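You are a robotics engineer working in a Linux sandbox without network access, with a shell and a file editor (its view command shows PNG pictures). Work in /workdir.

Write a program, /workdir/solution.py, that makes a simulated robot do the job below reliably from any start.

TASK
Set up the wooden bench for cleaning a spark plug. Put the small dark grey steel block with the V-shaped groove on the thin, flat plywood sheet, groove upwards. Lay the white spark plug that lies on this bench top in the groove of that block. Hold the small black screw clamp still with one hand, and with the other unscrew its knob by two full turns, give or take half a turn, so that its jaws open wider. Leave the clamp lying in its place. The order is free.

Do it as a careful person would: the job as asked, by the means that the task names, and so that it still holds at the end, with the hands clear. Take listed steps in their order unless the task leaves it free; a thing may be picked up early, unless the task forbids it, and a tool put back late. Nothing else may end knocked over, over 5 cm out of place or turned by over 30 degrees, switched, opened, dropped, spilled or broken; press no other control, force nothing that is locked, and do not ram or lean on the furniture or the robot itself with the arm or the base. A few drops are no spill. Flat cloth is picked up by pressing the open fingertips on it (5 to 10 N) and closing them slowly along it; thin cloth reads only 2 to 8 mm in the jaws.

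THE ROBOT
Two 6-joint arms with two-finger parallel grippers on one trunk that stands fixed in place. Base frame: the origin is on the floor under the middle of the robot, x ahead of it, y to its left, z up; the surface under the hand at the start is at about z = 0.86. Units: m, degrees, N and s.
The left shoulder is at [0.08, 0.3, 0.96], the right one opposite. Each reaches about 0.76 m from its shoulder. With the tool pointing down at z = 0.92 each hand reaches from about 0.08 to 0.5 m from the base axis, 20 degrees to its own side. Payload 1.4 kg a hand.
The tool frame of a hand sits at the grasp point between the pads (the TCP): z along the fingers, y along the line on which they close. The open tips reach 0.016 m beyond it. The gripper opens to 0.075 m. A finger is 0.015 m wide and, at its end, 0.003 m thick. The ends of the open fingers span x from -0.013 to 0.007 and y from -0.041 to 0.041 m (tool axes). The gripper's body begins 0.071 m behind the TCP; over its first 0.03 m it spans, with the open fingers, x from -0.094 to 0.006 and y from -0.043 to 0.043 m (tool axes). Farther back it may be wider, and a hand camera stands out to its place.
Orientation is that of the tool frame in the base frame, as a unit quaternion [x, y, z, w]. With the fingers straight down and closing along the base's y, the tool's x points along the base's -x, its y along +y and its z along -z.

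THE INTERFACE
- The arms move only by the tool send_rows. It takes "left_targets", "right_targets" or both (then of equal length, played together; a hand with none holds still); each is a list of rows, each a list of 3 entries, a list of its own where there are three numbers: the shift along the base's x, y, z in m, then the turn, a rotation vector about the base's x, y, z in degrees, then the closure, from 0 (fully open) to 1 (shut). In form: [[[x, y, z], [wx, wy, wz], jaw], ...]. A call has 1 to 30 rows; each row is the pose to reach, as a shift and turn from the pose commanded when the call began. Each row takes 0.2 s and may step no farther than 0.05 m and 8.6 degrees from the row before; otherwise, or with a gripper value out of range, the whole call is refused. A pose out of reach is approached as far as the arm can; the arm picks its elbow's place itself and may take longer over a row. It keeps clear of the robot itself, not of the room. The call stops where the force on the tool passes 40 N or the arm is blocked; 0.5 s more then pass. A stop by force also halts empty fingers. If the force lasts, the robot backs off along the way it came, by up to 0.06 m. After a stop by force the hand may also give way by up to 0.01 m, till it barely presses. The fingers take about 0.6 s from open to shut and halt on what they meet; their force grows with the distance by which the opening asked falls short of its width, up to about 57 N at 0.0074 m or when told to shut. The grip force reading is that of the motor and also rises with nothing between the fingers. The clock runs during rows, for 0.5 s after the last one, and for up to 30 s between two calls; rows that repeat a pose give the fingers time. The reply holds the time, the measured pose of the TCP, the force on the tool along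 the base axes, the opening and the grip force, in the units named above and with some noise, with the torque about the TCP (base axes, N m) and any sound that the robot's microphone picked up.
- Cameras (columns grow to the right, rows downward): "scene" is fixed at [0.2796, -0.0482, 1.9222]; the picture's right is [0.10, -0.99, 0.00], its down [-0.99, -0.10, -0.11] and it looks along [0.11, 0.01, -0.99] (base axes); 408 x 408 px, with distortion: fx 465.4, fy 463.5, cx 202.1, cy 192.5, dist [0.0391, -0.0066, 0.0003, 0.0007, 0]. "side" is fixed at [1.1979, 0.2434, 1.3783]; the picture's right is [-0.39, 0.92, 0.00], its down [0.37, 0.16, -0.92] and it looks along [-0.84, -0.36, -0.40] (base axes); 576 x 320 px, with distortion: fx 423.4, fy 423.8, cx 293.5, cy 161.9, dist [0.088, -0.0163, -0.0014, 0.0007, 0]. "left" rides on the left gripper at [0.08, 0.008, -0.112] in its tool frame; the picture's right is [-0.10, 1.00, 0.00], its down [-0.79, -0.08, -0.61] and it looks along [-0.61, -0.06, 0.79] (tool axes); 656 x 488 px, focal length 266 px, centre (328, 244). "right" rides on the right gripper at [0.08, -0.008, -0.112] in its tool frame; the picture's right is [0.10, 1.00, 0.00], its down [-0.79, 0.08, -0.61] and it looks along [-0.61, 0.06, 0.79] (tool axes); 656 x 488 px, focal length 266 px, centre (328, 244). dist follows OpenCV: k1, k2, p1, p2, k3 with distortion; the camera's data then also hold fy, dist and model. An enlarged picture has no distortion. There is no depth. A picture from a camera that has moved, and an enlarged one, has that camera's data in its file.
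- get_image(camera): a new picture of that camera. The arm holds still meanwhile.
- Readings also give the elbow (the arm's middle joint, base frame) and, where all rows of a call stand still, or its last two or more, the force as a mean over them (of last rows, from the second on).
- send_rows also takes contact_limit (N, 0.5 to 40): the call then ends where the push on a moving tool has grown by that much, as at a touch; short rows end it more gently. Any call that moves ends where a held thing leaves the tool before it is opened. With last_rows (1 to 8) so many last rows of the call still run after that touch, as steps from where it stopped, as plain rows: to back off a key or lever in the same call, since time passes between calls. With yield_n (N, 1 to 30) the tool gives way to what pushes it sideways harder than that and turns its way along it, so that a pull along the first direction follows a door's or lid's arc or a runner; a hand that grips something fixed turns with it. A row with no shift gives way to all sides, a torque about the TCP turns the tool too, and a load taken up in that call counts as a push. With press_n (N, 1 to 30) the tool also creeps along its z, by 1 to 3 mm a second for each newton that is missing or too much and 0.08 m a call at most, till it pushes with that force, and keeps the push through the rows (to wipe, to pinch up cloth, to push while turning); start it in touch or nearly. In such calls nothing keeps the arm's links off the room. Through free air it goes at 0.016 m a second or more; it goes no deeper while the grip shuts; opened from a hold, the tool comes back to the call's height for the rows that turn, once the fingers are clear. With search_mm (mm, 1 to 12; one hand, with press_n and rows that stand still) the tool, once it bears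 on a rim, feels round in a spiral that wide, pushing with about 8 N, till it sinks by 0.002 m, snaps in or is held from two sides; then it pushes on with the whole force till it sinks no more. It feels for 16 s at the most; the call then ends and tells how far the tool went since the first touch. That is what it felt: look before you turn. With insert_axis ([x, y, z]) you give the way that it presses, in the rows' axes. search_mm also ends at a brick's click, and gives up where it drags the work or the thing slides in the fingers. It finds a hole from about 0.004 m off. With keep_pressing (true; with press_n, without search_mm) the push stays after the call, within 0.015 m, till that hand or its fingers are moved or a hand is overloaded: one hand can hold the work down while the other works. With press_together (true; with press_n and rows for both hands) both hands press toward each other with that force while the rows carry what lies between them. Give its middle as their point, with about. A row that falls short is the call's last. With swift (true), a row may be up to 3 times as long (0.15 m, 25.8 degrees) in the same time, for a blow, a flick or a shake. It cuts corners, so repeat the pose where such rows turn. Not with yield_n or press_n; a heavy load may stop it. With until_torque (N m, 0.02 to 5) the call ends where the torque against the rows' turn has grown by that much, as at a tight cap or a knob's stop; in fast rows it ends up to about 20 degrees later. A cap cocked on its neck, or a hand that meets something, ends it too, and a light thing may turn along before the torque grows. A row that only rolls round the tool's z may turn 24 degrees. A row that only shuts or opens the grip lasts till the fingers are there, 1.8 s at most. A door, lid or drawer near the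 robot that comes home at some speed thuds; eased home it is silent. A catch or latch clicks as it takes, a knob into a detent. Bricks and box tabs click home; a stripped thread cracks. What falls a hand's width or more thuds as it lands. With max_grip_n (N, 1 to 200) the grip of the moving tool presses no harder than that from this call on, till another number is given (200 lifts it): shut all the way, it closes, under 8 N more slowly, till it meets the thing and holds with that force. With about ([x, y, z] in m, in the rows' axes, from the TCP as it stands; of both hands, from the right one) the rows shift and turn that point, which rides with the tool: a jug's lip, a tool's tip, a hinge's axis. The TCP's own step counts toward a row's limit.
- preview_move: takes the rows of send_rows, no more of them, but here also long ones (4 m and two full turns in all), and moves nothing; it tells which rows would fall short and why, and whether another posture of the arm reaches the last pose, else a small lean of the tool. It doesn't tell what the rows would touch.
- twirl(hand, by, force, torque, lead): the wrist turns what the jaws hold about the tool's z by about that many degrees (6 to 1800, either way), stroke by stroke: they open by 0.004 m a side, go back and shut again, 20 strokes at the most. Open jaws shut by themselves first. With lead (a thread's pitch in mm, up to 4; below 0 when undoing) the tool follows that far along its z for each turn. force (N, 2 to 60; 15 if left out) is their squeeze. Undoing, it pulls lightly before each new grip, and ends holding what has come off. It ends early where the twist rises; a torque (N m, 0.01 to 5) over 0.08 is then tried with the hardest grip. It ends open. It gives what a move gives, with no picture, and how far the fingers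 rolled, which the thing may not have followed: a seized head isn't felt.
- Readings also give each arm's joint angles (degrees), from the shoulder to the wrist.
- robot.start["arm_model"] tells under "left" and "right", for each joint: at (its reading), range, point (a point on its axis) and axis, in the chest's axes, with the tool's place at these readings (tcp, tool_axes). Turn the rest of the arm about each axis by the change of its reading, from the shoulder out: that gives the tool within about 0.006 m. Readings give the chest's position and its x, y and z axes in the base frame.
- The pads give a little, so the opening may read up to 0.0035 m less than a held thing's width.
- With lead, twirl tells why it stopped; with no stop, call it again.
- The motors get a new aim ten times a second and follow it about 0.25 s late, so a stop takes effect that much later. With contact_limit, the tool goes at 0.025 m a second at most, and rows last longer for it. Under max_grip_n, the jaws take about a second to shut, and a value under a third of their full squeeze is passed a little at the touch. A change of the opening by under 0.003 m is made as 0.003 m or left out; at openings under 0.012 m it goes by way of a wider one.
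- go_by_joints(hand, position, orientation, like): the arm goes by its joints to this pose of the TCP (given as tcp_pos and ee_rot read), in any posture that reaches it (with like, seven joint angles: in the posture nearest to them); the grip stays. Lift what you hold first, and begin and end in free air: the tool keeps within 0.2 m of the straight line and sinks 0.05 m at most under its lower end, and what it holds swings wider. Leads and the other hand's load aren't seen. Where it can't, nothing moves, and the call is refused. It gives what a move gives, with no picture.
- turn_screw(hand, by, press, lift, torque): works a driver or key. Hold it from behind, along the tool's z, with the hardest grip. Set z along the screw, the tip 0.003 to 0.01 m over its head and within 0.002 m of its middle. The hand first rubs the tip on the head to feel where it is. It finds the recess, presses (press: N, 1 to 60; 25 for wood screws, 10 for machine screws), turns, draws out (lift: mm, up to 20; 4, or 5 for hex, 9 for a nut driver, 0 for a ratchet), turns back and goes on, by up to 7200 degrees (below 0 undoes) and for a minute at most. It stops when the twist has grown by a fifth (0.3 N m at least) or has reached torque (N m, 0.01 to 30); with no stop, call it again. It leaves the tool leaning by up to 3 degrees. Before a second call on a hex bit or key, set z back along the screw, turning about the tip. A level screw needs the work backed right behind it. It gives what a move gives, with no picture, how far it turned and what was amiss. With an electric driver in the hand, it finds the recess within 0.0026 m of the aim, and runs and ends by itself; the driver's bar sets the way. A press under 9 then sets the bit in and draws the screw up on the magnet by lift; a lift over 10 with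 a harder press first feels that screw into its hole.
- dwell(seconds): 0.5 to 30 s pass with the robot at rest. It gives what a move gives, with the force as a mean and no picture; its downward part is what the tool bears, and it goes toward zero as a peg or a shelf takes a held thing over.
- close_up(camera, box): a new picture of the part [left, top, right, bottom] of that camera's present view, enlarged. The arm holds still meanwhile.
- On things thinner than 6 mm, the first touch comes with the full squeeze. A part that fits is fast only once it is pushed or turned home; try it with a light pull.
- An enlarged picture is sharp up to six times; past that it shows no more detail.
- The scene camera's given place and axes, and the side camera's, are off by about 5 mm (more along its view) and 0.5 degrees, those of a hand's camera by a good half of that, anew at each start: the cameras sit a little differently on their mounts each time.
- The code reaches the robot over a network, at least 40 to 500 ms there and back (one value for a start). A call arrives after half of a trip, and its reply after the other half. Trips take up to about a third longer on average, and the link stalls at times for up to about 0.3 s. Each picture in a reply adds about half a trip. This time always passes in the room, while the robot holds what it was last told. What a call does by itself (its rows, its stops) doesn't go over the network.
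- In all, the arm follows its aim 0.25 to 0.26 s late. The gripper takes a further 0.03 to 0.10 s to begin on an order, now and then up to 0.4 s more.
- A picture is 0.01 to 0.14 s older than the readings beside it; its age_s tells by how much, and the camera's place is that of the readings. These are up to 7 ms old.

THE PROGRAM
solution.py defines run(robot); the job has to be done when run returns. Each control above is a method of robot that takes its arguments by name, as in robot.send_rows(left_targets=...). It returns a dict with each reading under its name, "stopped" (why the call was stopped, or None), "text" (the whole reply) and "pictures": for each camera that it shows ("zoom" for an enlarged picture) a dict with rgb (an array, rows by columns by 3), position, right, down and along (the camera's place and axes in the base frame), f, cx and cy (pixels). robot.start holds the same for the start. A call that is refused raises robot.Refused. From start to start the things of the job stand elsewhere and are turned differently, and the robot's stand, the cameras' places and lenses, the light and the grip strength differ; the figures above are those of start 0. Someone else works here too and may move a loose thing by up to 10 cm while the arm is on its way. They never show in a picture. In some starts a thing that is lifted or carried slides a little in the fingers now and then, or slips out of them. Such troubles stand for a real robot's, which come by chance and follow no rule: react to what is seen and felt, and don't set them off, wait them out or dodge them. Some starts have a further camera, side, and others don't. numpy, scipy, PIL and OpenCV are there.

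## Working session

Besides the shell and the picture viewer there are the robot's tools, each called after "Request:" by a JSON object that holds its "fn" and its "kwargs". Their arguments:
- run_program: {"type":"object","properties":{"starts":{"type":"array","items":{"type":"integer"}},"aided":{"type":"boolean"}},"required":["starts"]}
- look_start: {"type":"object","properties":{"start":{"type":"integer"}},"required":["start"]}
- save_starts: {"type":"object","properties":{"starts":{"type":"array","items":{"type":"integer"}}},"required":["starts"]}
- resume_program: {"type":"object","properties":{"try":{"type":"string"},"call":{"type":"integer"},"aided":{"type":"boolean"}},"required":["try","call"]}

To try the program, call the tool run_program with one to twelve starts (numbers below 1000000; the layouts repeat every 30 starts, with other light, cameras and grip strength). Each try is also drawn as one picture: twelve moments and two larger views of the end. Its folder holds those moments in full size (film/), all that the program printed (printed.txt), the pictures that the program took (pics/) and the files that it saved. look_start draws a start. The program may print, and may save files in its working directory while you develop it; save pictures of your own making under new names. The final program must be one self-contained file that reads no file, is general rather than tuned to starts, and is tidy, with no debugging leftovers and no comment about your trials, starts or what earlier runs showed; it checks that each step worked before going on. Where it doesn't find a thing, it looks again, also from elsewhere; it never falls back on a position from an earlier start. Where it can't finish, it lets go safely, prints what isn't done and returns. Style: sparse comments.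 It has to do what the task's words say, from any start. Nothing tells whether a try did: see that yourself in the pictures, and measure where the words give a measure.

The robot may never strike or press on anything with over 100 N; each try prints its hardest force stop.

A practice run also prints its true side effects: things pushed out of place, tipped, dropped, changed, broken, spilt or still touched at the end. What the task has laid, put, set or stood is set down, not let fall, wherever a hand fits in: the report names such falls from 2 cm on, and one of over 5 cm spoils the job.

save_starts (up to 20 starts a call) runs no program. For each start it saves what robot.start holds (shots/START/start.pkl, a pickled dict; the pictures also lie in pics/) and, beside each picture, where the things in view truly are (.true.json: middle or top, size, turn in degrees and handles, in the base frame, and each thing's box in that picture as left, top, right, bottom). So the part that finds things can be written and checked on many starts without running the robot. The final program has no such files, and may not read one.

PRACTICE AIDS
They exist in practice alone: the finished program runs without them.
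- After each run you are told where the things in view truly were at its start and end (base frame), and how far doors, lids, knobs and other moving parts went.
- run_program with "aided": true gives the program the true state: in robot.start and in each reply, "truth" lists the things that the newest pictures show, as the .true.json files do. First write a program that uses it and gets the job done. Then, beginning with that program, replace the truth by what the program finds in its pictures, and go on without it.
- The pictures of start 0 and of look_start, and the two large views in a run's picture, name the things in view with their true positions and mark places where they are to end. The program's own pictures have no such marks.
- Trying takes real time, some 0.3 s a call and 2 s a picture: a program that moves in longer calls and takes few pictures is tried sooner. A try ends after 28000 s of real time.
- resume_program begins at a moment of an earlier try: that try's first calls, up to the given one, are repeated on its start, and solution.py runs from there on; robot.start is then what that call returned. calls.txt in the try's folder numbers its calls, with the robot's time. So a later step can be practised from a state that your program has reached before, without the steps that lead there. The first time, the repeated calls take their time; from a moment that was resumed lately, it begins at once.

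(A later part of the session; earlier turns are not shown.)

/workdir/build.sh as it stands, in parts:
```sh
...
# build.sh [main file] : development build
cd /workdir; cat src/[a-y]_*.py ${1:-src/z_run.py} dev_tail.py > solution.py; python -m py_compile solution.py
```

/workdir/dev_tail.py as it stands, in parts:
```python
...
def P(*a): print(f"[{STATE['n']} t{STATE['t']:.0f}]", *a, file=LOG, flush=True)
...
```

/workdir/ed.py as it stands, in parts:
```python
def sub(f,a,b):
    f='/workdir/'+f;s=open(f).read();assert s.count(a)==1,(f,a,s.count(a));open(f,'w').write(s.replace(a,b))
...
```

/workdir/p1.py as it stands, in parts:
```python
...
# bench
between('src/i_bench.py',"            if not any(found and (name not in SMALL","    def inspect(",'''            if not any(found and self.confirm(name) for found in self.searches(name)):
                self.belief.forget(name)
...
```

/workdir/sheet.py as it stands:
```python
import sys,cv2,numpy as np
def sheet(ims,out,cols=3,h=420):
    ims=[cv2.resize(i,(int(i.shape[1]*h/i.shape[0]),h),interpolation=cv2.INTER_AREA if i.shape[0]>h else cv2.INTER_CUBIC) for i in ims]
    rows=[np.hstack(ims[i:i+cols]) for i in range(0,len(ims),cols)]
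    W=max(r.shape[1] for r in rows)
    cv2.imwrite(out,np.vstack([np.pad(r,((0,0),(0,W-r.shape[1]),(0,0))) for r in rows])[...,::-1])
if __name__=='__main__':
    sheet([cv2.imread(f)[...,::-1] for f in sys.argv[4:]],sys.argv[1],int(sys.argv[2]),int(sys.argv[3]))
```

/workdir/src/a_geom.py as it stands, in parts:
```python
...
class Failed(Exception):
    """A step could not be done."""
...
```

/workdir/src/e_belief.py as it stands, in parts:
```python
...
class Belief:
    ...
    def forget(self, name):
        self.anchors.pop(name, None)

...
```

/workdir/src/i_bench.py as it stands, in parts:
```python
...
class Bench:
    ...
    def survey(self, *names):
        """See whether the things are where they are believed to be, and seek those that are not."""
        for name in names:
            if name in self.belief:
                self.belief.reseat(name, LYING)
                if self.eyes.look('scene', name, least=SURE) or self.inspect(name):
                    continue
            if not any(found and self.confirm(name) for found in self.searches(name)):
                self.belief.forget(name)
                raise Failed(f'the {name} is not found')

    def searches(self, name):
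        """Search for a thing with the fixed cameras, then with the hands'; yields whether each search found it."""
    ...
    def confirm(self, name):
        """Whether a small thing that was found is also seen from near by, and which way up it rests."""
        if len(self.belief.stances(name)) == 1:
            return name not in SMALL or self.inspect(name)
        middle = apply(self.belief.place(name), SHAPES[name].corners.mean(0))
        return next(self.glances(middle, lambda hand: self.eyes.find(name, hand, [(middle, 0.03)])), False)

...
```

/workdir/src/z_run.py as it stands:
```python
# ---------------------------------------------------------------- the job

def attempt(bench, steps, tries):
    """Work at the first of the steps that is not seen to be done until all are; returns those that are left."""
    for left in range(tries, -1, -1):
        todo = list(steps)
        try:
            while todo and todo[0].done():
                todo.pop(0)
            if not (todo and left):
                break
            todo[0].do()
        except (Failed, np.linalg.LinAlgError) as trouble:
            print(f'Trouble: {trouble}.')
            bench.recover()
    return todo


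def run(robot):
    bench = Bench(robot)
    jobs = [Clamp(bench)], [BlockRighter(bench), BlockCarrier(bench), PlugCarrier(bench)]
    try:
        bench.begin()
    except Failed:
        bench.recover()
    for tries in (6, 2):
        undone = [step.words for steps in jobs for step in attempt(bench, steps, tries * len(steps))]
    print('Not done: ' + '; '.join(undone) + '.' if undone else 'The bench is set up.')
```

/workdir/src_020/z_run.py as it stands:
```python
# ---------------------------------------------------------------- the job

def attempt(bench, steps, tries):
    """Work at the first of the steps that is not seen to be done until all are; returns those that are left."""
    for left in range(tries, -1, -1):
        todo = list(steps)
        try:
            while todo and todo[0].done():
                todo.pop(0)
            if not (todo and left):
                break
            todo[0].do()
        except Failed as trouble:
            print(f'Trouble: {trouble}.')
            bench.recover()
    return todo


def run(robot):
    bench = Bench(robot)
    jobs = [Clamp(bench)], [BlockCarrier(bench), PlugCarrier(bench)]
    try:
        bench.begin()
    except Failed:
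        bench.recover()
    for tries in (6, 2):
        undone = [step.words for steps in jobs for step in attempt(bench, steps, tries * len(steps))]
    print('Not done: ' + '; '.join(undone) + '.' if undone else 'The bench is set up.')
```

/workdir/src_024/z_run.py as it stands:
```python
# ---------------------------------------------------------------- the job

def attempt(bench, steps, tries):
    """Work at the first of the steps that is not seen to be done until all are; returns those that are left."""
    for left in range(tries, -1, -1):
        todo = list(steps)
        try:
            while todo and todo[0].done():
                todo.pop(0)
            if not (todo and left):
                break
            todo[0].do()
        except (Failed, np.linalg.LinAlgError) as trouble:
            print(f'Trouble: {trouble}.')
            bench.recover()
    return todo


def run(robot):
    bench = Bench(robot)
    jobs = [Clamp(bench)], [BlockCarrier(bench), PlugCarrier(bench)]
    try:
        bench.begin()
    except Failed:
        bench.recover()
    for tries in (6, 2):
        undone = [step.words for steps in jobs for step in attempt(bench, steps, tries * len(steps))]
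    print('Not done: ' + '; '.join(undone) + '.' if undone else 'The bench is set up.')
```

```bash
cd /workdir && R=runs/027_start33; python sheet.py v/a.png 3 330 $R/fit144.jpg $R/fit149.jpg $R/fit142.jpg $R/fit073.jpg $R/fit095.jpg $R/fit103.jpg; grep -v cand runs/027_start33/log.txt | grep -n "right" | cut -c1-200 | head -30
```

```text
2:[3 t6] fit#2 right:right score 0.56 [0.56] [1.] step [-2.3  1.3 -3.9] [ 0.  -0.   0.1] at (396.2,-300.1,889.0 h-179.6 t179.5)s5 0.2s
92:[123 t189] fit#67 right:block score 0.25 [0.25] [0.63] step [-48.4 -16.3 -11.1] [ 1.6 -0.  -2.9] at (562.7,116.6,851.3 h91.0 t3.2) 0.3s
93:[124 t189] fit#68 right:block score 0.37 [0.42] [0.5] step [ -2.6 -14.   36.5] [-0.6 -1.1 -7.1] at (522.4,173.3,844.2 h91.6 t83.2)s1 0.3s
94:[125 t189] fit#69 right:block score 0.08 [0.08] [0.79] step [ 0.1  0.9 -2. ] [-0.1  0.5 -0.4] at (518.8,123.6,886.6 h-1.2 t89.9)s3 0.3s
95:[126 t189] fit#70 right:block score 0.22 [0.28] [0.32] step [ 5.4 60.  37.6] [-5.8  1.5 -2. ] at (523.0,194.5,925.8 h-120.0 t88.3)s4 0.3s
96:[127 t189] fit#71 right:block score 0.31 [0.36] [0.63] step [ -0.9 -12.9  25.8] [-0.3 -1.5 -7.9] at (527.6,157.4,864.3 h91.5 t172.1)s5 0.3s
97:[128 t189] fit#72 right:block score 0.43 [0.44] [0.75] step [ 7.  48.5 20.8] [-3.   0.1  2. ] at (403.5,180.0,921.5 h-76.0 t89.1)s4 0.3s
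98:[129 t189] fit#73 right:block score 0.49 [0.55] [0.41] step [ -9.2 -62.8 -32.2] [ 6.1  1.  -0.8] at (395.3,100.4,825.8 h91.0 t88.4)s2 0.3s
99:[130 t189] fit#74 right:block score 0.38 [0.38] [0.98] step [ 4.6 36.6 16.6] [-2.2  0.1  1.7] at (403.6,195.2,912.2 h-72.4 t89.1)s4 0.3s
100:[131 t189] fit#75 right:block score 0.32 [0.32] [1.] step [ 0.9 -0.7  6.5] [0.4 0.  0.9] at (401.5,180.2,856.9 h-0.3 t1.0) 0.3s
101:[131 t189] find block right True (403.4,140.8,871.0 h91.1 t90.0)s2 4.1s
190:[243 t375] PLAN block right cost 4.3 w0.05 pick (485.8,35.8,880.1 h-178.8 t150.0)s5 drop (447.7,42.6,885.9 h-30.0 t150.0)s5 goal (446.6,43.3,865.5 h-120.0 t30.0) final True askew 0
191:[245 t382] fit#144 right:block score 0.12 [0.18] [1.] step [ 1.7 28.1 30.9] [-0.8 -1.4  0.1] at (520.6,71.7,885.4 h89.9 t90.8)s2 0.3s
197:[253 t405] PLAN block right cost 4.3 w0.05 pick (482.9,34.2,880.1 h-178.8 t150.0)s5 drop (447.3,42.6,885.9 h-30.0 t150.0)s5 goal (446.2,43.3,865.5 h-120.0 t30.0) final True askew 0
198:[255 t412] fit#149 right:block score 0.16 [0.22] [1.] step [28.5 29.2 38.3] [-2.5  0.3  2. ] at (533.6,78.8,882.0 h90.9 t91.7)s2 0.3s
204:[263 t434] PLAN block right cost 4.3 w0.05 pick (483.1,38.6,880.1 h-179.6 t150.0)s5 drop (446.8,42.6,885.9 h-30.0 t150.0)s5 goal (445.7,43.3,865.5 h-120.0 t30.0) final True askew 0
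205:[265 t441] fit#154 right:block score 0.19 [0.23] [1.] step [12.7 32.4 34.7] [-2.3 -0.5  0.5] at (525.1,78.4,887.3 h89.8 t91.6)s2 0.2s
211:[273 t464] PLAN block right cost 4.3 w0.05 pick (485.2,37.2,880.1 h-178.7 t150.0)s5 drop (446.3,42.6,885.9 h-30.0 t150.0)s5 goal (445.2,43.3,865.5 h-120.0 t30.0) final True askew 0
212:[275 t472] fit#159 right:block score 0.16 [0.2] [1.] step [ 3.1 30.7 44.2] [-3.4  0.6 -0.6] at (524.8,85.9,882.4 h92.4 t91.9)s2 0.3s
218:[283 t495] PLAN block right cost 4.3 w0.05 pick (482.3,35.1,880.1 h-178.8 t150.0)s5 drop (446.0,42.6,885.9 h-30.0 t150.0)s5 goal (444.9,43.3,865.5 h-120.0 t30.0) final True askew 0
219:[285 t502] fit#164 right:block score 0.20 [0.23] [1.] step [27.3 30.8 30.5] [-3.7  0.9  3.1] at (526.9,76.6,886.7 h91.1 t92.3)s2 0.3s
225:[293 t524] PLAN block right cost 4.3 w0.05 pick (482.9,39.6,880.1 h-179.7 t150.0)s5 drop (445.8,42.6,885.9 h-30.0 t150.0)s5 goal (444.7,43.3,865.5 h-120.0 t30.0) final True askew 0
226:[295 t532] fit#169 right:block score 0.21 [0.23] [1.] step [12.2 32.3 32.8] [-2.9  0.5  0.2] at (523.6,78.0,888.2 h90.8 t91.9)s2 0.3s
```

View /workdir/v/a.png

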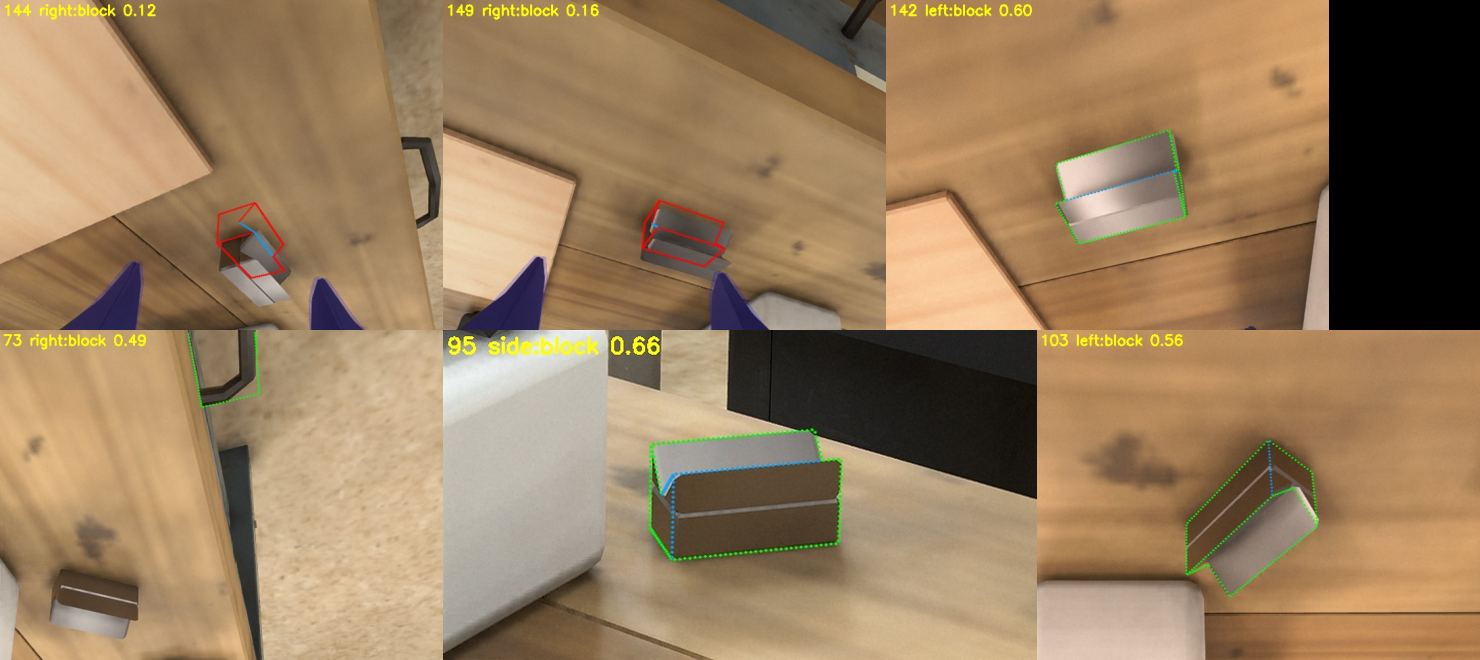

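```bash
cd /workdir && python - <<'E'
from ed import sub
sub('src/i_bench.py','''            if not any(found and self.confirm(name) for found in self.searches(name)):
                self.belief.forget(name)
                raise Failed(f'the {name} is not found')
''','''            before = self.belief.x.copy(), self.belief.P.copy()
            for found in self.searches(name):
                if found and self.confirm(name):
                    break
                # A false find must not bend the calibration.
                self.belief.x[:], self.belief.P[:] = before
            else:
                self.belief.forget(name)
                raise Failed(f'the {name} is not found')
''')
sub('src/z_run.py','for tries in (6, 2):','for tries in (6, 3):')
E
./build.sh; tail -5 src/z_run.py
```

```text
    except Failed:
        bench.recover()
    for tries in (6, 3):
        undone = [step.words for steps in jobs for step in attempt(bench, steps, tries * len(steps))]
    print('Not done: ' + '; '.join(undone) + '.' if undone else 'The bench is set up.')
```

Request:
{"fn": "run_program", "kwargs": {"starts": [93,96,97,98,99,100,101,102,103,104,105,106]}}

```text
start 93: the program ran to its end; ended at 597 s after 279 calls; force stops 0; side effects: none; picture: runs/028_start93/film.png
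truly, at the start (base frame, m): vee block middle [0.472, 0.171, 0.873], turned -95.0 degrees; plywood backing board middle [0.575, -0.18, 0.863], turned -92.0 degrees; spark plug middle [0.448, 0.32, 0.869], turned 168.0 degrees; small screw clamp middle [0.599, 0.145, 0.944], turned 180.0 degrees; small screw clamp knob middle [0.528, 0.172, 0.944], turned to 0.0 degrees (shut -2880.0, open 3360.0); small screw clamp screw middle [0.585, 0.172, 0.944], slid to -0.0 (shut -0.024, open 0.028); salt block middle [0.6, 0.159, 0.897], turned -90.0 degrees; drivers drawer middle [0.585, -0.36, 0.728], slid to 0.0 (shut 0.0, open 0.35); bits drawer middle [0.585, 0.15, 0.728], slid to 0.0 (shut 0.0, open 0.35); middle batten screw middle [0.715, 0.27, 0.904], slid to 0.0 (shut 0.0, open 0.02); left batten screw middle [0.715, 0.34, 0.904], slid to 0.0 (shut 0.0, open 0.02); right batten screw middle [0.715, 0.2, 0.884], slid to 0.02 (shut 0.0, open 0.02); spliced cable piece middle [0.75, -0.28, 0.864], turned -87.0 degrees; steel parts dish middle [0.715, 0.52, 0.876], turned -90.0 degrees; spliced cable piece middle [0.79, -0.28, 0.864], turned -87.0 degrees; pack J release button middle [0.762, -0.452, 0.881], slid to -0.0 (shut 0.0, open 0.003)
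truly, at the end (base frame, m): vee block middle [0.517, -0.118, 0.879], turned -142.0 degrees; plywood backing board middle [0.575, -0.18, 0.863], turned -92.0 degrees; spark plug middle [0.521, -0.122, 0.894], turned 128.0 degrees; small screw clamp middle [0.6, 0.146, 0.944], turned 178.0 degrees; small screw clamp knob middle [0.524, 0.176, 0.944], turned to -694.4 degrees (shut -2880.0, open 3360.0)
truly, parts that move: small screw clamp knob turns from -2880 (shut) to 3360 (open) degrees: 0 at the start, -694.4 to 0 on the way, -694.4 at the end; small screw clamp screw slides from -24 (shut) to 28 (open) mm: -0 at the start, -5.8 to -0 on the way, -5.8 at the end; drivers drawer slides from 0 (shut) to 350 (open) mm: 0 at the start, 0 to 0 on the way, 0 at the end; bits drawer slides from 0 (shut) to 350 (open) mm: 0 at the start, 0 to 0 on the way, 0 at the end; middle batten screw slides from 0 (shut) to 20 (open) mm: 0 at the start, 0 to 0 on the way, 0 at the end; left batten screw slides from 0 (shut) to 20 (open) mm: 0 at the start, 0 to 0 on the way, 0 at the end; right batten screw slides from 0 (shut) to 20 (open) mm: 20 at the start, 20 to 20 on the way, 20 at the end; pack J release button slides from 0 (shut) to 3 (open) mm: -0 at the start, -0 to -0 on the way, -0 at the end
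Trouble: the block is not where it was.
The bench is set up.

start 96: the program ran to its end; ended at 646 s after 280 calls; force stops 0; side effects: none; picture: runs/028_start96/film.png
truly, at the start (base frame, m): vee block middle [0.475, 0.02, 0.873], turned 148.0 degrees; plywood backing board middle [0.616, -0.222, 0.863], turned -107.0 degrees; spark plug middle [0.542, 0.295, 0.869], turned -102.0 degrees; small screw clamp middle [0.649, 0.045, 0.944], turned 180.0 degrees; small screw clamp knob middle [0.578, 0.072, 0.944], turned to 0.0 degrees (shut -2880.0, open 3360.0); drivers drawer middle [0.635, -0.46, 0.728], slid to 0.0 (shut 0.0, open 0.35); small screw clamp screw middle [0.635, 0.072, 0.944], slid to -0.0 (shut -0.024, open 0.028); salt block middle [0.65, 0.059, 0.897], turned -90.0 degrees; left batten screw middle [0.765, 0.24, 0.904], slid to 0.0 (shut 0.0, open 0.02); bits drawer middle [0.635, 0.05, 0.728], slid to 0.0 (shut 0.0, open 0.35); trimmer spares drawer middle [0.635, 0.56, 0.728], slid to 0.0 (shut 0.0, open 0.35); steel parts dish middle [0.765, 0.42, 0.876], turned -90.0 degrees; middle batten screw middle [0.765, 0.17, 0.904], slid to 0.0 (shut 0.0, open 0.02); pack H release button middle [0.782, -0.187, 0.881], slid to -0.0 (shut 0.0, open 0.003); spliced cable piece middle [0.8, -0.38, 0.864], turned -87.0 degrees; heat gun trigger middle [0.8, -0.19, 0.992], slid to -0.0 (shut 0.0, open 0.007)
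truly, at the end (base frame, m): vee block middle [0.542, -0.26, 0.879], turned 103.0 degrees; plywood backing board middle [0.616, -0.222, 0.863], turned -107.0 degrees; spark plug middle [0.544, -0.26, 0.895], turned -167.0 degrees; small screw clamp middle [0.65, 0.038, 0.944], turned 178.0 degrees; small screw clamp knob middle [0.574, 0.068, 0.944], turned to -713.9 degrees (shut -2880.0, open 3360.0)
truly, parts that move: small screw clamp knob turns from -2880 (shut) to 3360 (open) degrees: 0 at the start, -713.9 to 0 on the way, -713.9 at the end; drivers drawer slides from 0 (shut) to 350 (open) mm: 0 at the start, 0 to 0 on the way, 0 at the end; small screw clamp screw slides from -24 (shut) to 28 (open) mm: -0 at the start, -5.9 to -0 on the way, -5.9 at the end; left batten screw slides from 0 (shut) to 20 (open) mm: 0 at the start, 0 to 0 on the way, 0 at the end; bits drawer slides from 0 (shut) to 350 (open) mm: 0 at the start, 0 to 0 on the way, 0 at the end; trimmer spares drawer slides from 0 (shut) to 350 (open) mm: 0 at the start, 0 to 0 on the way, 0 at the end; middle batten screw slides from 0 (shut) to 20 (open) mm: 0 at the start, 0 to 0 on the way, 0 at the end; pack H release button slides from 0 (shut) to 3 (open) mm: -0 at the start, -0 to -0 on the way, -0 at the end
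Trouble: the clamp is not where it was.
Trouble: the block is not where it was.
The bench is set up.

start 97: the program ran to its end; ended at 525 s after 242 calls; force stops 0; side effects: none; picture: runs/028_start97/film.png
truly, at the start (base frame, m): vee block middle [0.374, 0.043, 0.873], turned 84.0 degrees; plywood backing board middle [0.468, -0.186, 0.863], turned -86.0 degrees; spark plug middle [0.463, 0.29, 0.869], turned -91.0 degrees; small screw clamp middle [0.549, 0.045, 0.944], turned 180.0 degrees; small screw clamp knob middle [0.478, 0.072, 0.944], turned to 0.0 degrees (shut -2880.0, open 3360.0); drivers drawer middle [0.535, -0.46, 0.728], slid to 0.0 (shut 0.0, open 0.35); small screw clamp screw middle [0.535, 0.072, 0.944], slid to -0.0 (shut -0.024, open 0.028); left batten screw middle [0.665, 0.24, 0.904], slid to 0.0 (shut 0.0, open 0.02); salt block middle [0.55, 0.059, 0.897], turned -90.0 degrees; steel parts dish middle [0.665, 0.42, 0.876], turned -90.0 degrees; middle batten screw middle [0.665, 0.17, 0.904], slid to 0.0 (shut 0.0, open 0.02); pack H release button middle [0.682, -0.187, 0.881], slid to -0.0 (shut 0.0, open 0.003); spliced cable piece middle [0.7, -0.38, 0.864], turned -87.0 degrees; bits drawer middle [0.535, 0.05, 0.728], slid to 0.0 (shut 0.0, open 0.35); trimmer spares drawer middle [0.535, 0.56, 0.728], slid to 0.0 (shut 0.0, open 0.35); right batten screw middle [0.665, 0.1, 0.884], slid to 0.02 (shut 0.0, open 0.02)
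truly, at the end (base frame, m): vee block middle [0.401, -0.092, 0.879], turned 145.0 degrees; plywood backing board middle [0.468, -0.186, 0.863], turned -86.0 degrees; spark plug middle [0.403, -0.09, 0.895], turned -125.0 degrees; small screw clamp middle [0.553, 0.046, 0.944], turned 178.0 degrees; small screw clamp knob middle [0.477, 0.076, 0.944], turned to -696.3 degrees (shut -2880.0, open 3360.0); trimmer spares drawer middle [0.535, 0.56, 0.728], slid to 0.0 (shut 0.0, open 0.35)
truly, parts that move: small screw clamp knob turns from -2880 (shut) to 3360 (open) degrees: 0 at the start, -696.3 to 0 on the way, -696.3 at the end; drivers drawer slides from 0 (shut) to 350 (open) mm: 0 at the start, 0 to 0 on the way, 0 at the end; small screw clamp screw slides from -24 (shut) to 28 (open) mm: -0 at the start, -5.8 to -0 on the way, -5.8 at the end; left batten screw slides from 0 (shut) to 20 (open) mm: 0 at the start, 0 to 0 on the way, 0 at the end; middle batten screw slides from 0 (shut) to 20 (open) mm: 0 at the start, 0 to 0 on the way, 0 at the end; pack H release button slides from 0 (shut) to 3 (open) mm: -0 at the start, -0 to -0 on the way, -0 at the end; bits drawer slides from 0 (shut) to 350 (open) mm: 0 at the start, 0 to 0 on the way, 0 at the end; trimmer spares drawer slides from 0 (shut) to 350 (open) mm: 0 at the start, 0 to 0 on the way, 0 at the end
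The bench is set up.

start 98: the program ran to its end; ended at 523 s after 225 calls; force stops 0; side effects: none; picture: runs/028_start98/film.png
truly, at the start (base frame, m): vee block middle [0.563, 0.041, 0.873], turned 68.0 degrees; plywood backing board middle [0.528, -0.169, 0.863], turned -76.0 degrees; spark plug middle [0.558, 0.351, 0.869], turned 41.0 degrees; small screw clamp middle [0.599, 0.145, 0.944], turned 180.0 degrees; small screw clamp knob middle [0.528, 0.172, 0.944], turned to 0.0 degrees (shut -2880.0, open 3360.0); small screw clamp screw middle [0.585, 0.172, 0.944], slid to -0.0 (shut -0.024, open 0.028); salt block middle [0.6, 0.159, 0.897], turned -90.0 degrees; drivers drawer middle [0.585, -0.36, 0.728], slid to 0.0 (shut 0.0, open 0.35); bits drawer middle [0.585, 0.15, 0.728], slid to 0.0 (shut 0.0, open 0.35); middle batten screw middle [0.715, 0.27, 0.904], slid to 0.0 (shut 0.0, open 0.02); left batten screw middle [0.715, 0.34, 0.904], slid to 0.0 (shut 0.0, open 0.02); spliced cable piece middle [0.75, -0.28, 0.864], turned -87.0 degrees; steel parts dish middle [0.715, 0.52, 0.876], turned -90.0 degrees; spliced cable piece middle [0.79, -0.28, 0.864], turned -87.0 degrees; pack J release button middle [0.762, -0.452, 0.881], slid to -0.0 (shut 0.0, open 0.003); pack H release button middle [0.732, -0.087, 0.881], slid to -0.0 (shut 0.0, open 0.003)
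truly, at the end (base frame, m): vee block middle [0.536, -0.109, 0.879], turned 54.0 degrees; plywood backing board middle [0.528, -0.169, 0.863], turned -76.0 degrees; spark plug middle [0.537, -0.109, 0.894], turned -36.0 degrees; small screw clamp middle [0.603, 0.145, 0.944], turned 178.0 degrees; small screw clamp knob middle [0.527, 0.175, 0.944], turned to -710.6 degrees (shut -2880.0, open 3360.0)
truly, parts that move: small screw clamp knob turns from -2880 (shut) to 3360 (open) degrees: 0 at the start, -710.6 to 0 on the way, -710.6 at the end; small screw clamp screw slides from -24 (shut) to 28 (open) mm: -0 at the start, -5.9 to -0 on the way, -5.9 at the end; drivers drawer slides from 0 (shut) to 350 (open) mm: 0 at the start, 0 to 0 on the way, 0 at the end; bits drawer slides from 0 (shut) to 350 (open) mm: 0 at the start, 0 to 0 on the way, 0 at the end; middle batten screw slides from 0 (shut) to 20 (open) mm: 0 at the start, 0 to 0 on the way, 0 at the end; left batten screw slides from 0 (shut) to 20 (open) mm: 0 at the start, 0 to 0 on the way, 0 at the end; pack J release button slides from 0 (shut) to 3 (open) mm: -0 at the start, -0 to -0 on the way, -0 at the end; pack H release button slides from 0 (shut) to 3 (open) mm: -0 at the start, -0 to -0 on the way, -0 at the end
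The bench is set up.

start 99: the program ran to its end; ended at 494 s after 217 calls; force stops 0; side effects: none; picture: runs/028_start99/film.png
truly, at the start (base frame, m): vee block middle [0.445, 0.017, 0.873], turned 76.0 degrees; plywood backing board middle [0.492, -0.195, 0.863], turned -100.0 degrees; spark plug middle [0.439, 0.168, 0.869], turned 176.0 degrees; small screw clamp middle [0.599, 0.045, 0.944], turned 180.0 degrees; small screw clamp knob middle [0.528, 0.072, 0.944], turned to 0.0 degrees (shut -2880.0, open 3360.0); drivers drawer middle [0.585, -0.46, 0.728], slid to 0.0 (shut 0.0, open 0.35); small screw clamp screw middle [0.585, 0.072, 0.944], slid to -0.0 (shut -0.024, open 0.028); salt block middle [0.6, 0.059, 0.897], turned -90.0 degrees; left batten screw middle [0.715, 0.24, 0.904], slid to 0.0 (shut 0.0, open 0.02); middle batten screw middle [0.715, 0.17, 0.904], slid to 0.0 (shut 0.0, open 0.02); bits drawer middle [0.585, 0.05, 0.728], slid to 0.0 (shut 0.0, open 0.35); trimmer spares drawer middle [0.585, 0.56, 0.728], slid to 0.0 (shut 0.0, open 0.35); spliced cable piece middle [0.75, -0.38, 0.864], turned -87.0 degrees; right batten screw middle [0.715, 0.1, 0.884], slid to 0.02 (shut 0.0, open 0.02); heat gun trigger middle [0.75, -0.19, 0.992], slid to -0.0 (shut 0.0, open 0.007); drill battery pack middle [0.78, -0.195, 0.885], turned -10.0 degrees
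truly, at the end (base frame, m): vee block middle [0.46, -0.085, 0.879], turned 53.0 degrees; plywood backing board middle [0.492, -0.195, 0.863], turned -101.0 degrees; spark plug middle [0.462, -0.088, 0.894], turned 143.0 degrees; small screw clamp middle [0.601, 0.045, 0.944], turned 178.0 degrees; small screw clamp knob middle [0.526, 0.075, 0.944], turned to -707.3 degrees (shut -2880.0, open 3360.0)
truly, parts that move: small screw clamp knob turns from -2880 (shut) to 3360 (open) degrees: 0 at the start, -707.3 to 0 on the way, -707.3 at the end; drivers drawer slides from 0 (shut) to 350 (open) mm: 0 at the start, 0 to 0 on the way, 0 at the end; small screw clamp screw slides from -24 (shut) to 28 (open) mm: -0 at the start, -5.9 to -0 on the way, -5.9 at the end; left batten screw slides from 0 (shut) to 20 (open) mm: 0 at the start, 0 to 0 on the way, 0 at the end; middle batten screw slides from 0 (shut) to 20 (open) mm: 0 at the start, 0 to 0 on the way, 0 at the end; bits drawer slides from 0 (shut) to 350 (open) mm: 0 at the start, 0 to 0 on the way, 0 at the end; trimmer spares drawer slides from 0 (shut) to 350 (open) mm: 0 at the start, 0 to 0 on the way, 0 at the end; right batten screw slides from 0 (shut) to 20 (open) mm: 20 at the start, 20 to 20 on the way, 20 at the end
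The bench is set up.

start 100: the program ran to its end; ended at 594 s after 281 calls; force stops 0; side effects: none; picture: runs/028_start100/film.png
truly, at the start (base frame, m): vee block middle [0.436, 0.004, 0.873], turned 48.0 degrees; plywood backing board middle [0.527, -0.32, 0.863], turned 80.0 degrees; spark plug middle [0.432, 0.26, 0.869], turned -173.0 degrees; small screw clamp middle [0.599, 0.045, 0.944], turned 180.0 degrees; small screw clamp knob middle [0.528, 0.072, 0.944], turned to 0.0 degrees (shut -2880.0, open 3360.0); drivers drawer middle [0.585, -0.46, 0.728], slid to 0.0 (shut 0.0, open 0.35); pack H release button middle [0.732, -0.187, 0.881], slid to -0.0 (shut 0.0, open 0.003); spliced cable piece middle [0.75, -0.38, 0.864], turned -87.0 degrees; small screw clamp screw middle [0.585, 0.072, 0.944], slid to -0.0 (shut -0.024, open 0.028); salt block middle [0.6, 0.059, 0.897], turned -90.0 degrees; heat gun trigger middle [0.75, -0.19, 0.992], slid to -0.0 (shut 0.0, open 0.007); drill battery pack middle [0.78, -0.195, 0.885], turned -10.0 degrees; spliced cable piece middle [0.79, -0.38, 0.864], turned -87.0 degrees; bits drawer middle [0.585, 0.05, 0.728], slid to 0.0 (shut 0.0, open 0.35); heat gun middle [0.755, -0.191, 0.99], turned -10.0 degrees; left batten screw middle [0.715, 0.24, 0.904], slid to 0.0 (shut 0.0, open 0.02)
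truly, at the end (base frame, m): vee block middle [0.505, -0.33, 0.879], turned -50.0 degrees; plywood backing board middle [0.527, -0.32, 0.863], turned 81.0 degrees; spark plug middle [0.509, -0.327, 0.894], turned -140.0 degrees; small screw clamp middle [0.601, 0.046, 0.944], turned 179.0 degrees; small screw clamp knob middle [0.525, 0.074, 0.944], turned to -712.5 degrees (shut -2880.0, open 3360.0)
truly, parts that move: small screw clamp knob turns from -2880 (shut) to 3360 (open) degrees: 0 at the start, -712.5 to 0 on the way, -712.5 at the end; drivers drawer slides from 0 (shut) to 350 (open) mm: 0 at the start, 0 to 0 on the way, 0 at the end; pack H release button slides from 0 (shut) to 3 (open) mm: -0 at the start, -0 to -0 on the way, -0 at the end; small screw clamp screw slides from -24 (shut) to 28 (open) mm: -0 at the start, -5.9 to -0 on the way, -5.9 at the end; heat gun trigger slides from 0 (shut) to 7 (open) mm: -0 at the start, -0 to -0 on the way, -0 at the end; bits drawer slides from 0 (shut) to 350 (open) mm: 0 at the start, 0 to 0 on the way, 0 at the end; left batten screw slides from 0 (shut) to 20 (open) mm: 0 at the start, 0 to 0 on the way, 0 at the end; pack J release button slides from 0 (shut) to 3 (open) mm: -0 at the start, -0 to -0 on the way, -0 at the end
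Trouble: the right arm was stopped: stopped in row 7 (right hand): the held thing left the tool; the commanded pose is now the measured one.
The bench is set up.

start 101: the program ran to its end; ended at 483 s after 204 calls; force stops 0; side effects: none; picture: runs/028_start101/film.png
truly, at the start (base frame, m): vee block middle [0.528, 0.088, 0.873], turned -67.0 degrees; plywood backing board middle [0.608, -0.154, 0.863], turned 87.0 degrees; spark plug middle [0.561, 0.246, 0.869], turned 145.0 degrees; small screw clamp middle [0.649, 0.045, 0.944], turned 180.0 degrees; small screw clamp knob middle [0.578, 0.072, 0.944], turned to 0.0 degrees (shut -2880.0, open 3360.0); drivers drawer middle [0.635, -0.46, 0.728], slid to 0.0 (shut 0.0, open 0.35); small screw clamp screw middle [0.635, 0.072, 0.944], slid to -0.0 (shut -0.024, open 0.028); salt block middle [0.65, 0.059, 0.897], turned -90.0 degrees; left batten screw middle [0.765, 0.24, 0.904], slid to 0.0 (shut 0.0, open 0.02); bits drawer middle [0.635, 0.05, 0.728], slid to 0.0 (shut 0.0, open 0.35); trimmer spares drawer middle [0.635, 0.56, 0.728], slid to 0.0 (shut 0.0, open 0.35); steel parts dish middle [0.765, 0.42, 0.876], turned -90.0 degrees; middle batten screw middle [0.765, 0.17, 0.904], slid to 0.0 (shut 0.0, open 0.02); spliced cable piece middle [0.8, -0.38, 0.864], turned -87.0 degrees; right batten screw middle [0.765, 0.1, 0.884], slid to 0.02 (shut 0.0, open 0.02); drill battery pack middle [0.83, -0.195, 0.885], turned -10.0 degrees
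truly, at the end (base frame, m): vee block middle [0.558, -0.052, 0.879], turned -103.0 degrees; plywood backing board middle [0.608, -0.154, 0.863], turned 87.0 degrees; spark plug middle [0.564, -0.053, 0.895], turned 163.0 degrees; small screw clamp middle [0.649, 0.047, 0.944], turned 179.0 degrees; small screw clamp knob middle [0.572, 0.075, 0.944], turned to -719.5 degrees (shut -2880.0, open 3360.0)
truly, parts that move: small screw clamp knob turns from -2880 (shut) to 3360 (open) degrees: 0 at the start, -719.5 to 0 on the way, -719.5 at the end; drivers drawer slides from 0 (shut) to 350 (open) mm: 0 at the start, 0 to 0 on the way, 0 at the end; small screw clamp screw slides from -24 (shut) to 28 (open) mm: -0 at the start, -6 to -0 on the way, -6 at the end; left batten screw slides from 0 (shut) to 20 (open) mm: 0 at the start, 0 to 0 on the way, 0 at the end; bits drawer slides from 0 (shut) to 350 (open) mm: 0 at the start, 0 to 0 on the way, 0 at the end; trimmer spares drawer slides from 0 (shut) to 350 (open) mm: 0 at the start, 0 to 0 on the way, 0 at the end; middle batten screw slides from 0 (shut) to 20 (open) mm: 0 at the start, 0 to 0 on the way, 0 at the end; right batten screw slides from 0 (shut) to 20 (open) mm: 20 at the start, 20 to 20 on the way, 20 at the end
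The bench is set up.

start 102: the program ran to its end; ended at 501 s after 223 calls; force stops 0; side effects: none; picture: runs/028_start102/film.png
truly, at the start (base frame, m): vee block middle [0.511, -0.009, 0.873], turned -41.0 degrees; plywood backing board middle [0.623, -0.271, 0.863], turned 90.0 degrees; spark plug middle [0.543, 0.101, 0.869], turned -139.0 degrees; small screw clamp middle [0.649, -0.005, 0.944], turned 180.0 degrees; small screw clamp knob middle [0.578, 0.022, 0.944], turned to 0.0 degrees (shut -2880.0, open 3360.0); trimmer spares drawer middle [0.635, 0.51, 0.728], slid to 0.0 (shut 0.0, open 0.35); drivers drawer middle [0.635, -0.51, 0.728], slid to 0.0 (shut 0.0, open 0.35); small screw clamp screw middle [0.635, 0.022, 0.944], slid to -0.0 (shut -0.024, open 0.028); left batten screw middle [0.765, 0.19, 0.904], slid to 0.0 (shut 0.0, open 0.02); salt block middle [0.65, 0.009, 0.897], turned -90.0 degrees; pack H release button middle [0.782, -0.237, 0.881], slid to -0.0 (shut 0.0, open 0.003); middle batten screw middle [0.765, 0.12, 0.904], slid to 0.0 (shut 0.0, open 0.02); bits drawer middle [0.635, 0.0, 0.728], slid to 0.0 (shut 0.0, open 0.35); spliced cable piece middle [0.8, -0.43, 0.864], turned -87.0 degrees; sponge middle [0.765, 0.53, 0.878]; drill battery pack middle [0.83, -0.245, 0.885], turned -10.0 degrees
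truly, at the end (base frame, m): vee block middle [0.604, -0.25, 0.879], turned -81.0 degrees; plywood backing board middle [0.623, -0.271, 0.863], turned 90.0 degrees; spark plug middle [0.609, -0.248, 0.894], turned -171.0 degrees; small screw clamp middle [0.651, -0.009, 0.944], turned 173.0 degrees; small screw clamp knob middle [0.578, 0.027, 0.944], turned to -723.4 degrees (shut -2880.0, open 3360.0)
truly, parts that move: small screw clamp knob turns from -2880 (shut) to 3360 (open) degrees: 0 at the start, -723.4 to 0 on the way, -723.4 at the end; trimmer spares drawer slides from 0 (shut) to 350 (open) mm: 0 at the start, 0 to 0 on the way, 0 at the end; drivers drawer slides from 0 (shut) to 350 (open) mm: 0 at the start, 0 to 0 on the way, 0 at the end; small screw clamp screw slides from -24 (shut) to 28 (open) mm: -0 at the start, -6 to -0 on the way, -6 at the end; left batten screw slides from 0 (shut) to 20 (open) mm: 0 at the start, 0 to 0 on the way, 0 at the end; pack H release button slides from 0 (shut) to 3 (open) mm: -0 at the start, -0 to -0 on the way, -0 at the end; middle batten screw slides from 0 (shut) to 20 (open) mm: 0 at the start, 0 to 0 on the way, 0 at the end; bits drawer slides from 0 (shut) to 350 (open) mm: 0 at the start, 0 to 0 on the way, 0 at the end
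The bench is set up.

start 103: the program ran to its end; ended at 517 s after 224 calls; force stops 0; side effects: none; picture: runs/028_start103/film.png
truly, at the start (base frame, m): vee block middle [0.46, 0.009, 0.873], turned 107.0 degrees; plywood backing board middle [0.534, -0.249, 0.863], turned -96.0 degrees; spark plug middle [0.441, 0.094, 0.869], turned -177.0 degrees; small screw clamp middle [0.599, 0.045, 0.944], turned 180.0 degrees; small screw clamp knob middle [0.528, 0.072, 0.944], turned to 0.0 degrees (shut -2880.0, open 3360.0); drivers drawer middle [0.585, -0.46, 0.728], slid to 0.0 (shut 0.0, open 0.35); small screw clamp screw middle [0.585, 0.072, 0.944], slid to -0.0 (shut -0.024, open 0.028); salt block middle [0.6, 0.059, 0.897], turned -90.0 degrees; left batten screw middle [0.715, 0.24, 0.904], slid to 0.0 (shut 0.0, open 0.02); steel parts dish middle [0.715, 0.42, 0.876], turned -90.0 degrees; middle batten screw middle [0.715, 0.17, 0.904], slid to 0.0 (shut 0.0, open 0.02); bits drawer middle [0.585, 0.05, 0.728], slid to 0.0 (shut 0.0, open 0.35); pack H release button middle [0.732, -0.187, 0.881], slid to -0.0 (shut 0.0, open 0.003); trimmer spares drawer middle [0.585, 0.56, 0.728], slid to 0.0 (shut 0.0, open 0.35); spliced cable piece middle [0.75, -0.38, 0.864], turned -87.0 degrees; right batten screw middle [0.715, 0.1, 0.884], slid to 0.02 (shut 0.0, open 0.02)
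truly, at the end (base frame, m): vee block middle [0.552, -0.269, 0.879], turned 94.0 degrees; plywood backing board middle [0.534, -0.249, 0.863], turned -96.0 degrees; spark plug middle [0.554, -0.268, 0.894], turned -176.0 degrees; small screw clamp middle [0.601, 0.045, 0.944], turned 178.0 degrees; small screw clamp knob middle [0.525, 0.075, 0.944], turned to -734.6 degrees (shut -2880.0, open 3360.0)
truly, parts that move: small screw clamp knob turns from -2880 (shut) to 3360 (open) degrees: 0 at the start, -734.6 to 0.1 on the way, -734.6 at the end; drivers drawer slides from 0 (shut) to 350 (open) mm: 0 at the start, 0 to 0 on the way, 0 at the end; small screw clamp screw slides from -24 (shut) to 28 (open) mm: -0 at the start, -6.1 to -0 on the way, -6.1 at the end; left batten screw slides from 0 (shut) to 20 (open) mm: 0 at the start, 0 to 0 on the way, 0 at the end; middle batten screw slides from 0 (shut) to 20 (open) mm: 0 at the start, 0 to 0 on the way, 0 at the end; bits drawer slides from 0 (shut) to 350 (open) mm: 0 at the start, 0 to 0 on the way, 0 at the end; pack H release button slides from 0 (shut) to 3 (open) mm: -0 at the start, -0 to -0 on the way, -0 at the end; trimmer spares drawer slides from 0 (shut) to 350 (open) mm: 0 at the start, 0 to 0 on the way, 0 at the end
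The bench is set up.

start 104: the program ran to its end; ended at 703 s after 268 calls; force stops 0; side effects: none; picture: runs/028_start104/film.png
truly, at the start (base frame, m): vee block middle [0.43, -0.023, 0.873], turned 159.0 degrees; plywood backing board middle [0.569, -0.25, 0.863], turned 77.0 degrees; spark plug middle [0.471, 0.095, 0.869], turned -5.0 degrees; small screw clamp middle [0.599, 0.095, 0.944], turned 180.0 degrees; small screw clamp knob middle [0.528, 0.122, 0.944], turned to 0.0 degrees (shut -2880.0, open 3360.0); small screw clamp screw middle [0.585, 0.122, 0.944], slid to -0.0 (shut -0.024, open 0.028); drivers drawer middle [0.585, -0.41, 0.728], slid to 0.0 (shut 0.0, open 0.35); salt block middle [0.6, 0.109, 0.897], turned -90.0 degrees; bits drawer middle [0.585, 0.1, 0.728], slid to 0.0 (shut 0.0, open 0.35); middle batten screw middle [0.715, 0.22, 0.904], slid to 0.0 (shut 0.0, open 0.02); right batten screw middle [0.715, 0.15, 0.884], slid to 0.02 (shut 0.0, open 0.02); spliced cable piece middle [0.75, -0.33, 0.864], turned -87.0 degrees; steel parts dish middle [0.715, 0.47, 0.876], turned -90.0 degrees; pack H release button middle [0.732, -0.137, 0.881], slid to -0.0 (shut 0.0, open 0.003); trimmer spares drawer middle [0.585, 0.61, 0.728], slid to 0.0 (shut 0.0, open 0.35); spliced cable piece middle [0.79, -0.33, 0.864], turned -87.0 degrees
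truly, at the end (base frame, m): vee block middle [0.572, -0.31, 0.879], turned 86.0 degrees; plywood backing board middle [0.569, -0.25, 0.863], turned 77.0 degrees; spark plug middle [0.573, -0.309, 0.894], turned -4.0 degrees; small screw clamp middle [0.601, 0.095, 0.944], turned 179.0 degrees; small screw clamp knob middle [0.525, 0.124, 0.944], turned to -702.6 degrees (shut -2880.0, open 3360.0)
truly, parts that move: small screw clamp knob turns from -2880 (shut) to 3360 (open) degrees: 0 at the start, -702.6 to 0.2 on the way, -702.6 at the end; small screw clamp screw slides from -24 (shut) to 28 (open) mm: -0 at the start, -5.9 to -0 on the way, -5.9 at the end; drivers drawer slides from 0 (shut) to 350 (open) mm: 0 at the start, 0 to 0 on the way, 0 at the end; bits drawer slides from 0 (shut) to 350 (open) mm: 0 at the start, 0 to 0 on the way, 0 at the end; middle batten screw slides from 0 (shut) to 20 (open) mm: 0 at the start, 0 to 0 on the way, 0 at the end; right batten screw slides from 0 (shut) to 20 (open) mm: 20 at the start, 20 to 20 on the way, 20 at the end; pack H release button slides from 0 (shut) to 3 (open) mm: -0 at the start, -0 to -0 on the way, -0 at the end; trimmer spares drawer slides from 0 (shut) to 350 (open) mm: 0 at the start, 0 to 0 on the way, 0 at the end
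Trouble: the right arm was stopped: stopped in row 5 (right hand): the held thing left the tool; the commanded pose is now the measured one.
Trouble: the block is not where it was.
The bench is set up.

start 105: the program ran to its end; ended at 557 s after 214 calls; force stops 0; side effects: none; picture: runs/028_start105/film.png
truly, at the start (base frame, m): vee block middle [0.471, 0.0, 0.873], turned -101.0 degrees; plywood backing board middle [0.571, -0.307, 0.863], turned -91.0 degrees; spark plug middle [0.482, 0.077, 0.869], turned 68.0 degrees; small screw clamp middle [0.599, -0.005, 0.944], turned 180.0 degrees; small screw clamp knob middle [0.528, 0.022, 0.944], turned to 0.0 degrees (shut -2880.0, open 3360.0); drivers drawer middle [0.585, -0.51, 0.728], slid to 0.0 (shut 0.0, open 0.35); trimmer spares drawer middle [0.585, 0.51, 0.728], slid to 0.0 (shut 0.0, open 0.35); steel parts dish middle [0.715, 0.37, 0.876], turned -90.0 degrees; left batten screw middle [0.715, 0.19, 0.904], slid to 0.0 (shut 0.0, open 0.02); small screw clamp screw middle [0.585, 0.022, 0.944], slid to -0.0 (shut -0.024, open 0.028); pack H release button middle [0.732, -0.237, 0.881], slid to -0.0 (shut 0.0, open 0.003); salt block middle [0.6, 0.009, 0.897], turned -90.0 degrees; middle batten screw middle [0.715, 0.12, 0.904], slid to 0.0 (shut 0.0, open 0.02); heat gun trigger middle [0.75, -0.24, 0.992], slid to -0.0 (shut 0.0, open 0.007); spliced cable piece middle [0.75, -0.43, 0.864], turned -87.0 degrees; bits drawer middle [0.585, 0.0, 0.728], slid to 0.0 (shut 0.0, open 0.35)
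truly, at the end (base frame, m): vee block middle [0.552, -0.366, 0.879], turned -101.0 degrees; plywood backing board middle [0.571, -0.307, 0.863], turned -91.0 degrees; spark plug middle [0.55, -0.367, 0.894], turned -8.0 degrees; small screw clamp middle [0.6, -0.005, 0.944], turned 178.0 degrees; small screw clamp knob middle [0.524, 0.024, 0.944], turned to -711.2 degrees (shut -2880.0, open 3360.0)
truly, parts that move: small screw clamp knob turns from -2880 (shut) to 3360 (open) degrees: 0 at the start, -711.2 to 0 on the way, -711.2 at the end; drivers drawer slides from 0 (shut) to 350 (open) mm: 0 at the start, 0 to 0 on the way, 0 at the end; trimmer spares drawer slides from 0 (shut) to 350 (open) mm: 0 at the start, 0 to 0 on the way, 0 at the end; left batten screw slides from 0 (shut) to 20 (open) mm: 0 at the start, 0 to 0 on the way, 0 at the end; small screw clamp screw slides from -24 (shut) to 28 (open) mm: -0 at the start, -5.9 to -0 on the way, -5.9 at the end; pack H release button slides from 0 (shut) to 3 (open) mm: -0 at the start, -0 to -0 on the way, -0 at the end; middle batten screw slides from 0 (shut) to 20 (open) mm: 0 at the start, 0 to 0 on the way, 0 at the end; heat gun trigger slides from 0 (shut) to 7 (open) mm: -0 at the start, -0 to -0 on the way, -0 at the end
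The bench is set up.

start 106: the program ran to its end; ended at 704 s after 276 calls; force stops 0; side effects: none; picture: runs/028_start106/film.png
truly, at the start (base frame, m): vee block middle [0.517, 0.097, 0.873], turned 72.0 degrees; plywood backing board middle [0.585, -0.227, 0.863], turned -148.0 degrees; spark plug middle [0.482, 0.312, 0.869], turned 149.0 degrees; small screw clamp middle [0.649, 0.095, 0.944], turned 180.0 degrees; small screw clamp knob middle [0.578, 0.122, 0.944], turned to 0.0 degrees (shut -2880.0, open 3360.0); small screw clamp screw middle [0.635, 0.122, 0.944], slid to -0.0 (shut -0.024, open 0.028); drivers drawer middle [0.635, -0.41, 0.728], slid to 0.0 (shut 0.0, open 0.35); salt block middle [0.65, 0.109, 0.897], turned -90.0 degrees; bits drawer middle [0.635, 0.1, 0.728], slid to 0.0 (shut 0.0, open 0.35); left batten screw middle [0.765, 0.29, 0.904], slid to 0.0 (shut 0.0, open 0.02); middle batten screw middle [0.765, 0.22, 0.904], slid to 0.0 (shut 0.0, open 0.02); right batten screw middle [0.765, 0.15, 0.884], slid to 0.02 (shut 0.0, open 0.02); spliced cable piece middle [0.8, -0.33, 0.864], turned -87.0 degrees; steel parts dish middle [0.765, 0.47, 0.876], turned -90.0 degrees; pack H release button middle [0.782, -0.137, 0.881], slid to -0.0 (shut 0.0, open 0.003); trimmer spares drawer middle [0.635, 0.61, 0.728], slid to 0.0 (shut 0.0, open 0.35)
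truly, at the end (base frame, m): vee block middle [0.526, -0.237, 0.879], turned -37.0 degrees; plywood backing board middle [0.585, -0.227, 0.863], turned -148.0 degrees; spark plug middle [0.528, -0.236, 0.894], turned -128.0 degrees; small screw clamp middle [0.652, 0.096, 0.944], turned 179.0 degrees; small screw clamp knob middle [0.575, 0.124, 0.944], turned to -711.3 degrees (shut -2880.0, open 3360.0)
truly, parts that move: small screw clamp knob turns from -2880 (shut) to 3360 (open) degrees: 0 at the start, -711.3 to 0.4 on the way, -711.3 at the end; small screw clamp screw slides from -24 (shut) to 28 (open) mm: -0 at the start, -5.9 to -0 on the way, -5.9 at the end; drivers drawer slides from 0 (shut) to 350 (open) mm: 0 at the start, 0 to 0 on the way, 0 at the end; bits drawer slides from 0 (shut) to 350 (open) mm: 0 at the start, 0 to 0 on the way, 0 at the end; left batten screw slides from 0 (shut) to 20 (open) mm: 0 at the start, 0 to 0 on the way, 0 at the end; middle batten screw slides from 0 (shut) to 20 (open) mm: 0 at the start, 0 to 0 on the way, 0 at the end; right batten screw slides from 0 (shut) to 20 (open) mm: 20 at the start, 20 to 20 on the way, 20 at the end; pack H release button slides from 0 (shut) to 3 (open) mm: -0 at the start, -0 to -0 on the way, -0 at the end
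Trouble: the plug is not where it was.
Trouble: the left arm was stopped: stopped in row 7 (left hand): the held thing left the tool; the commanded pose is now the measured one.
The bench is set up.
```

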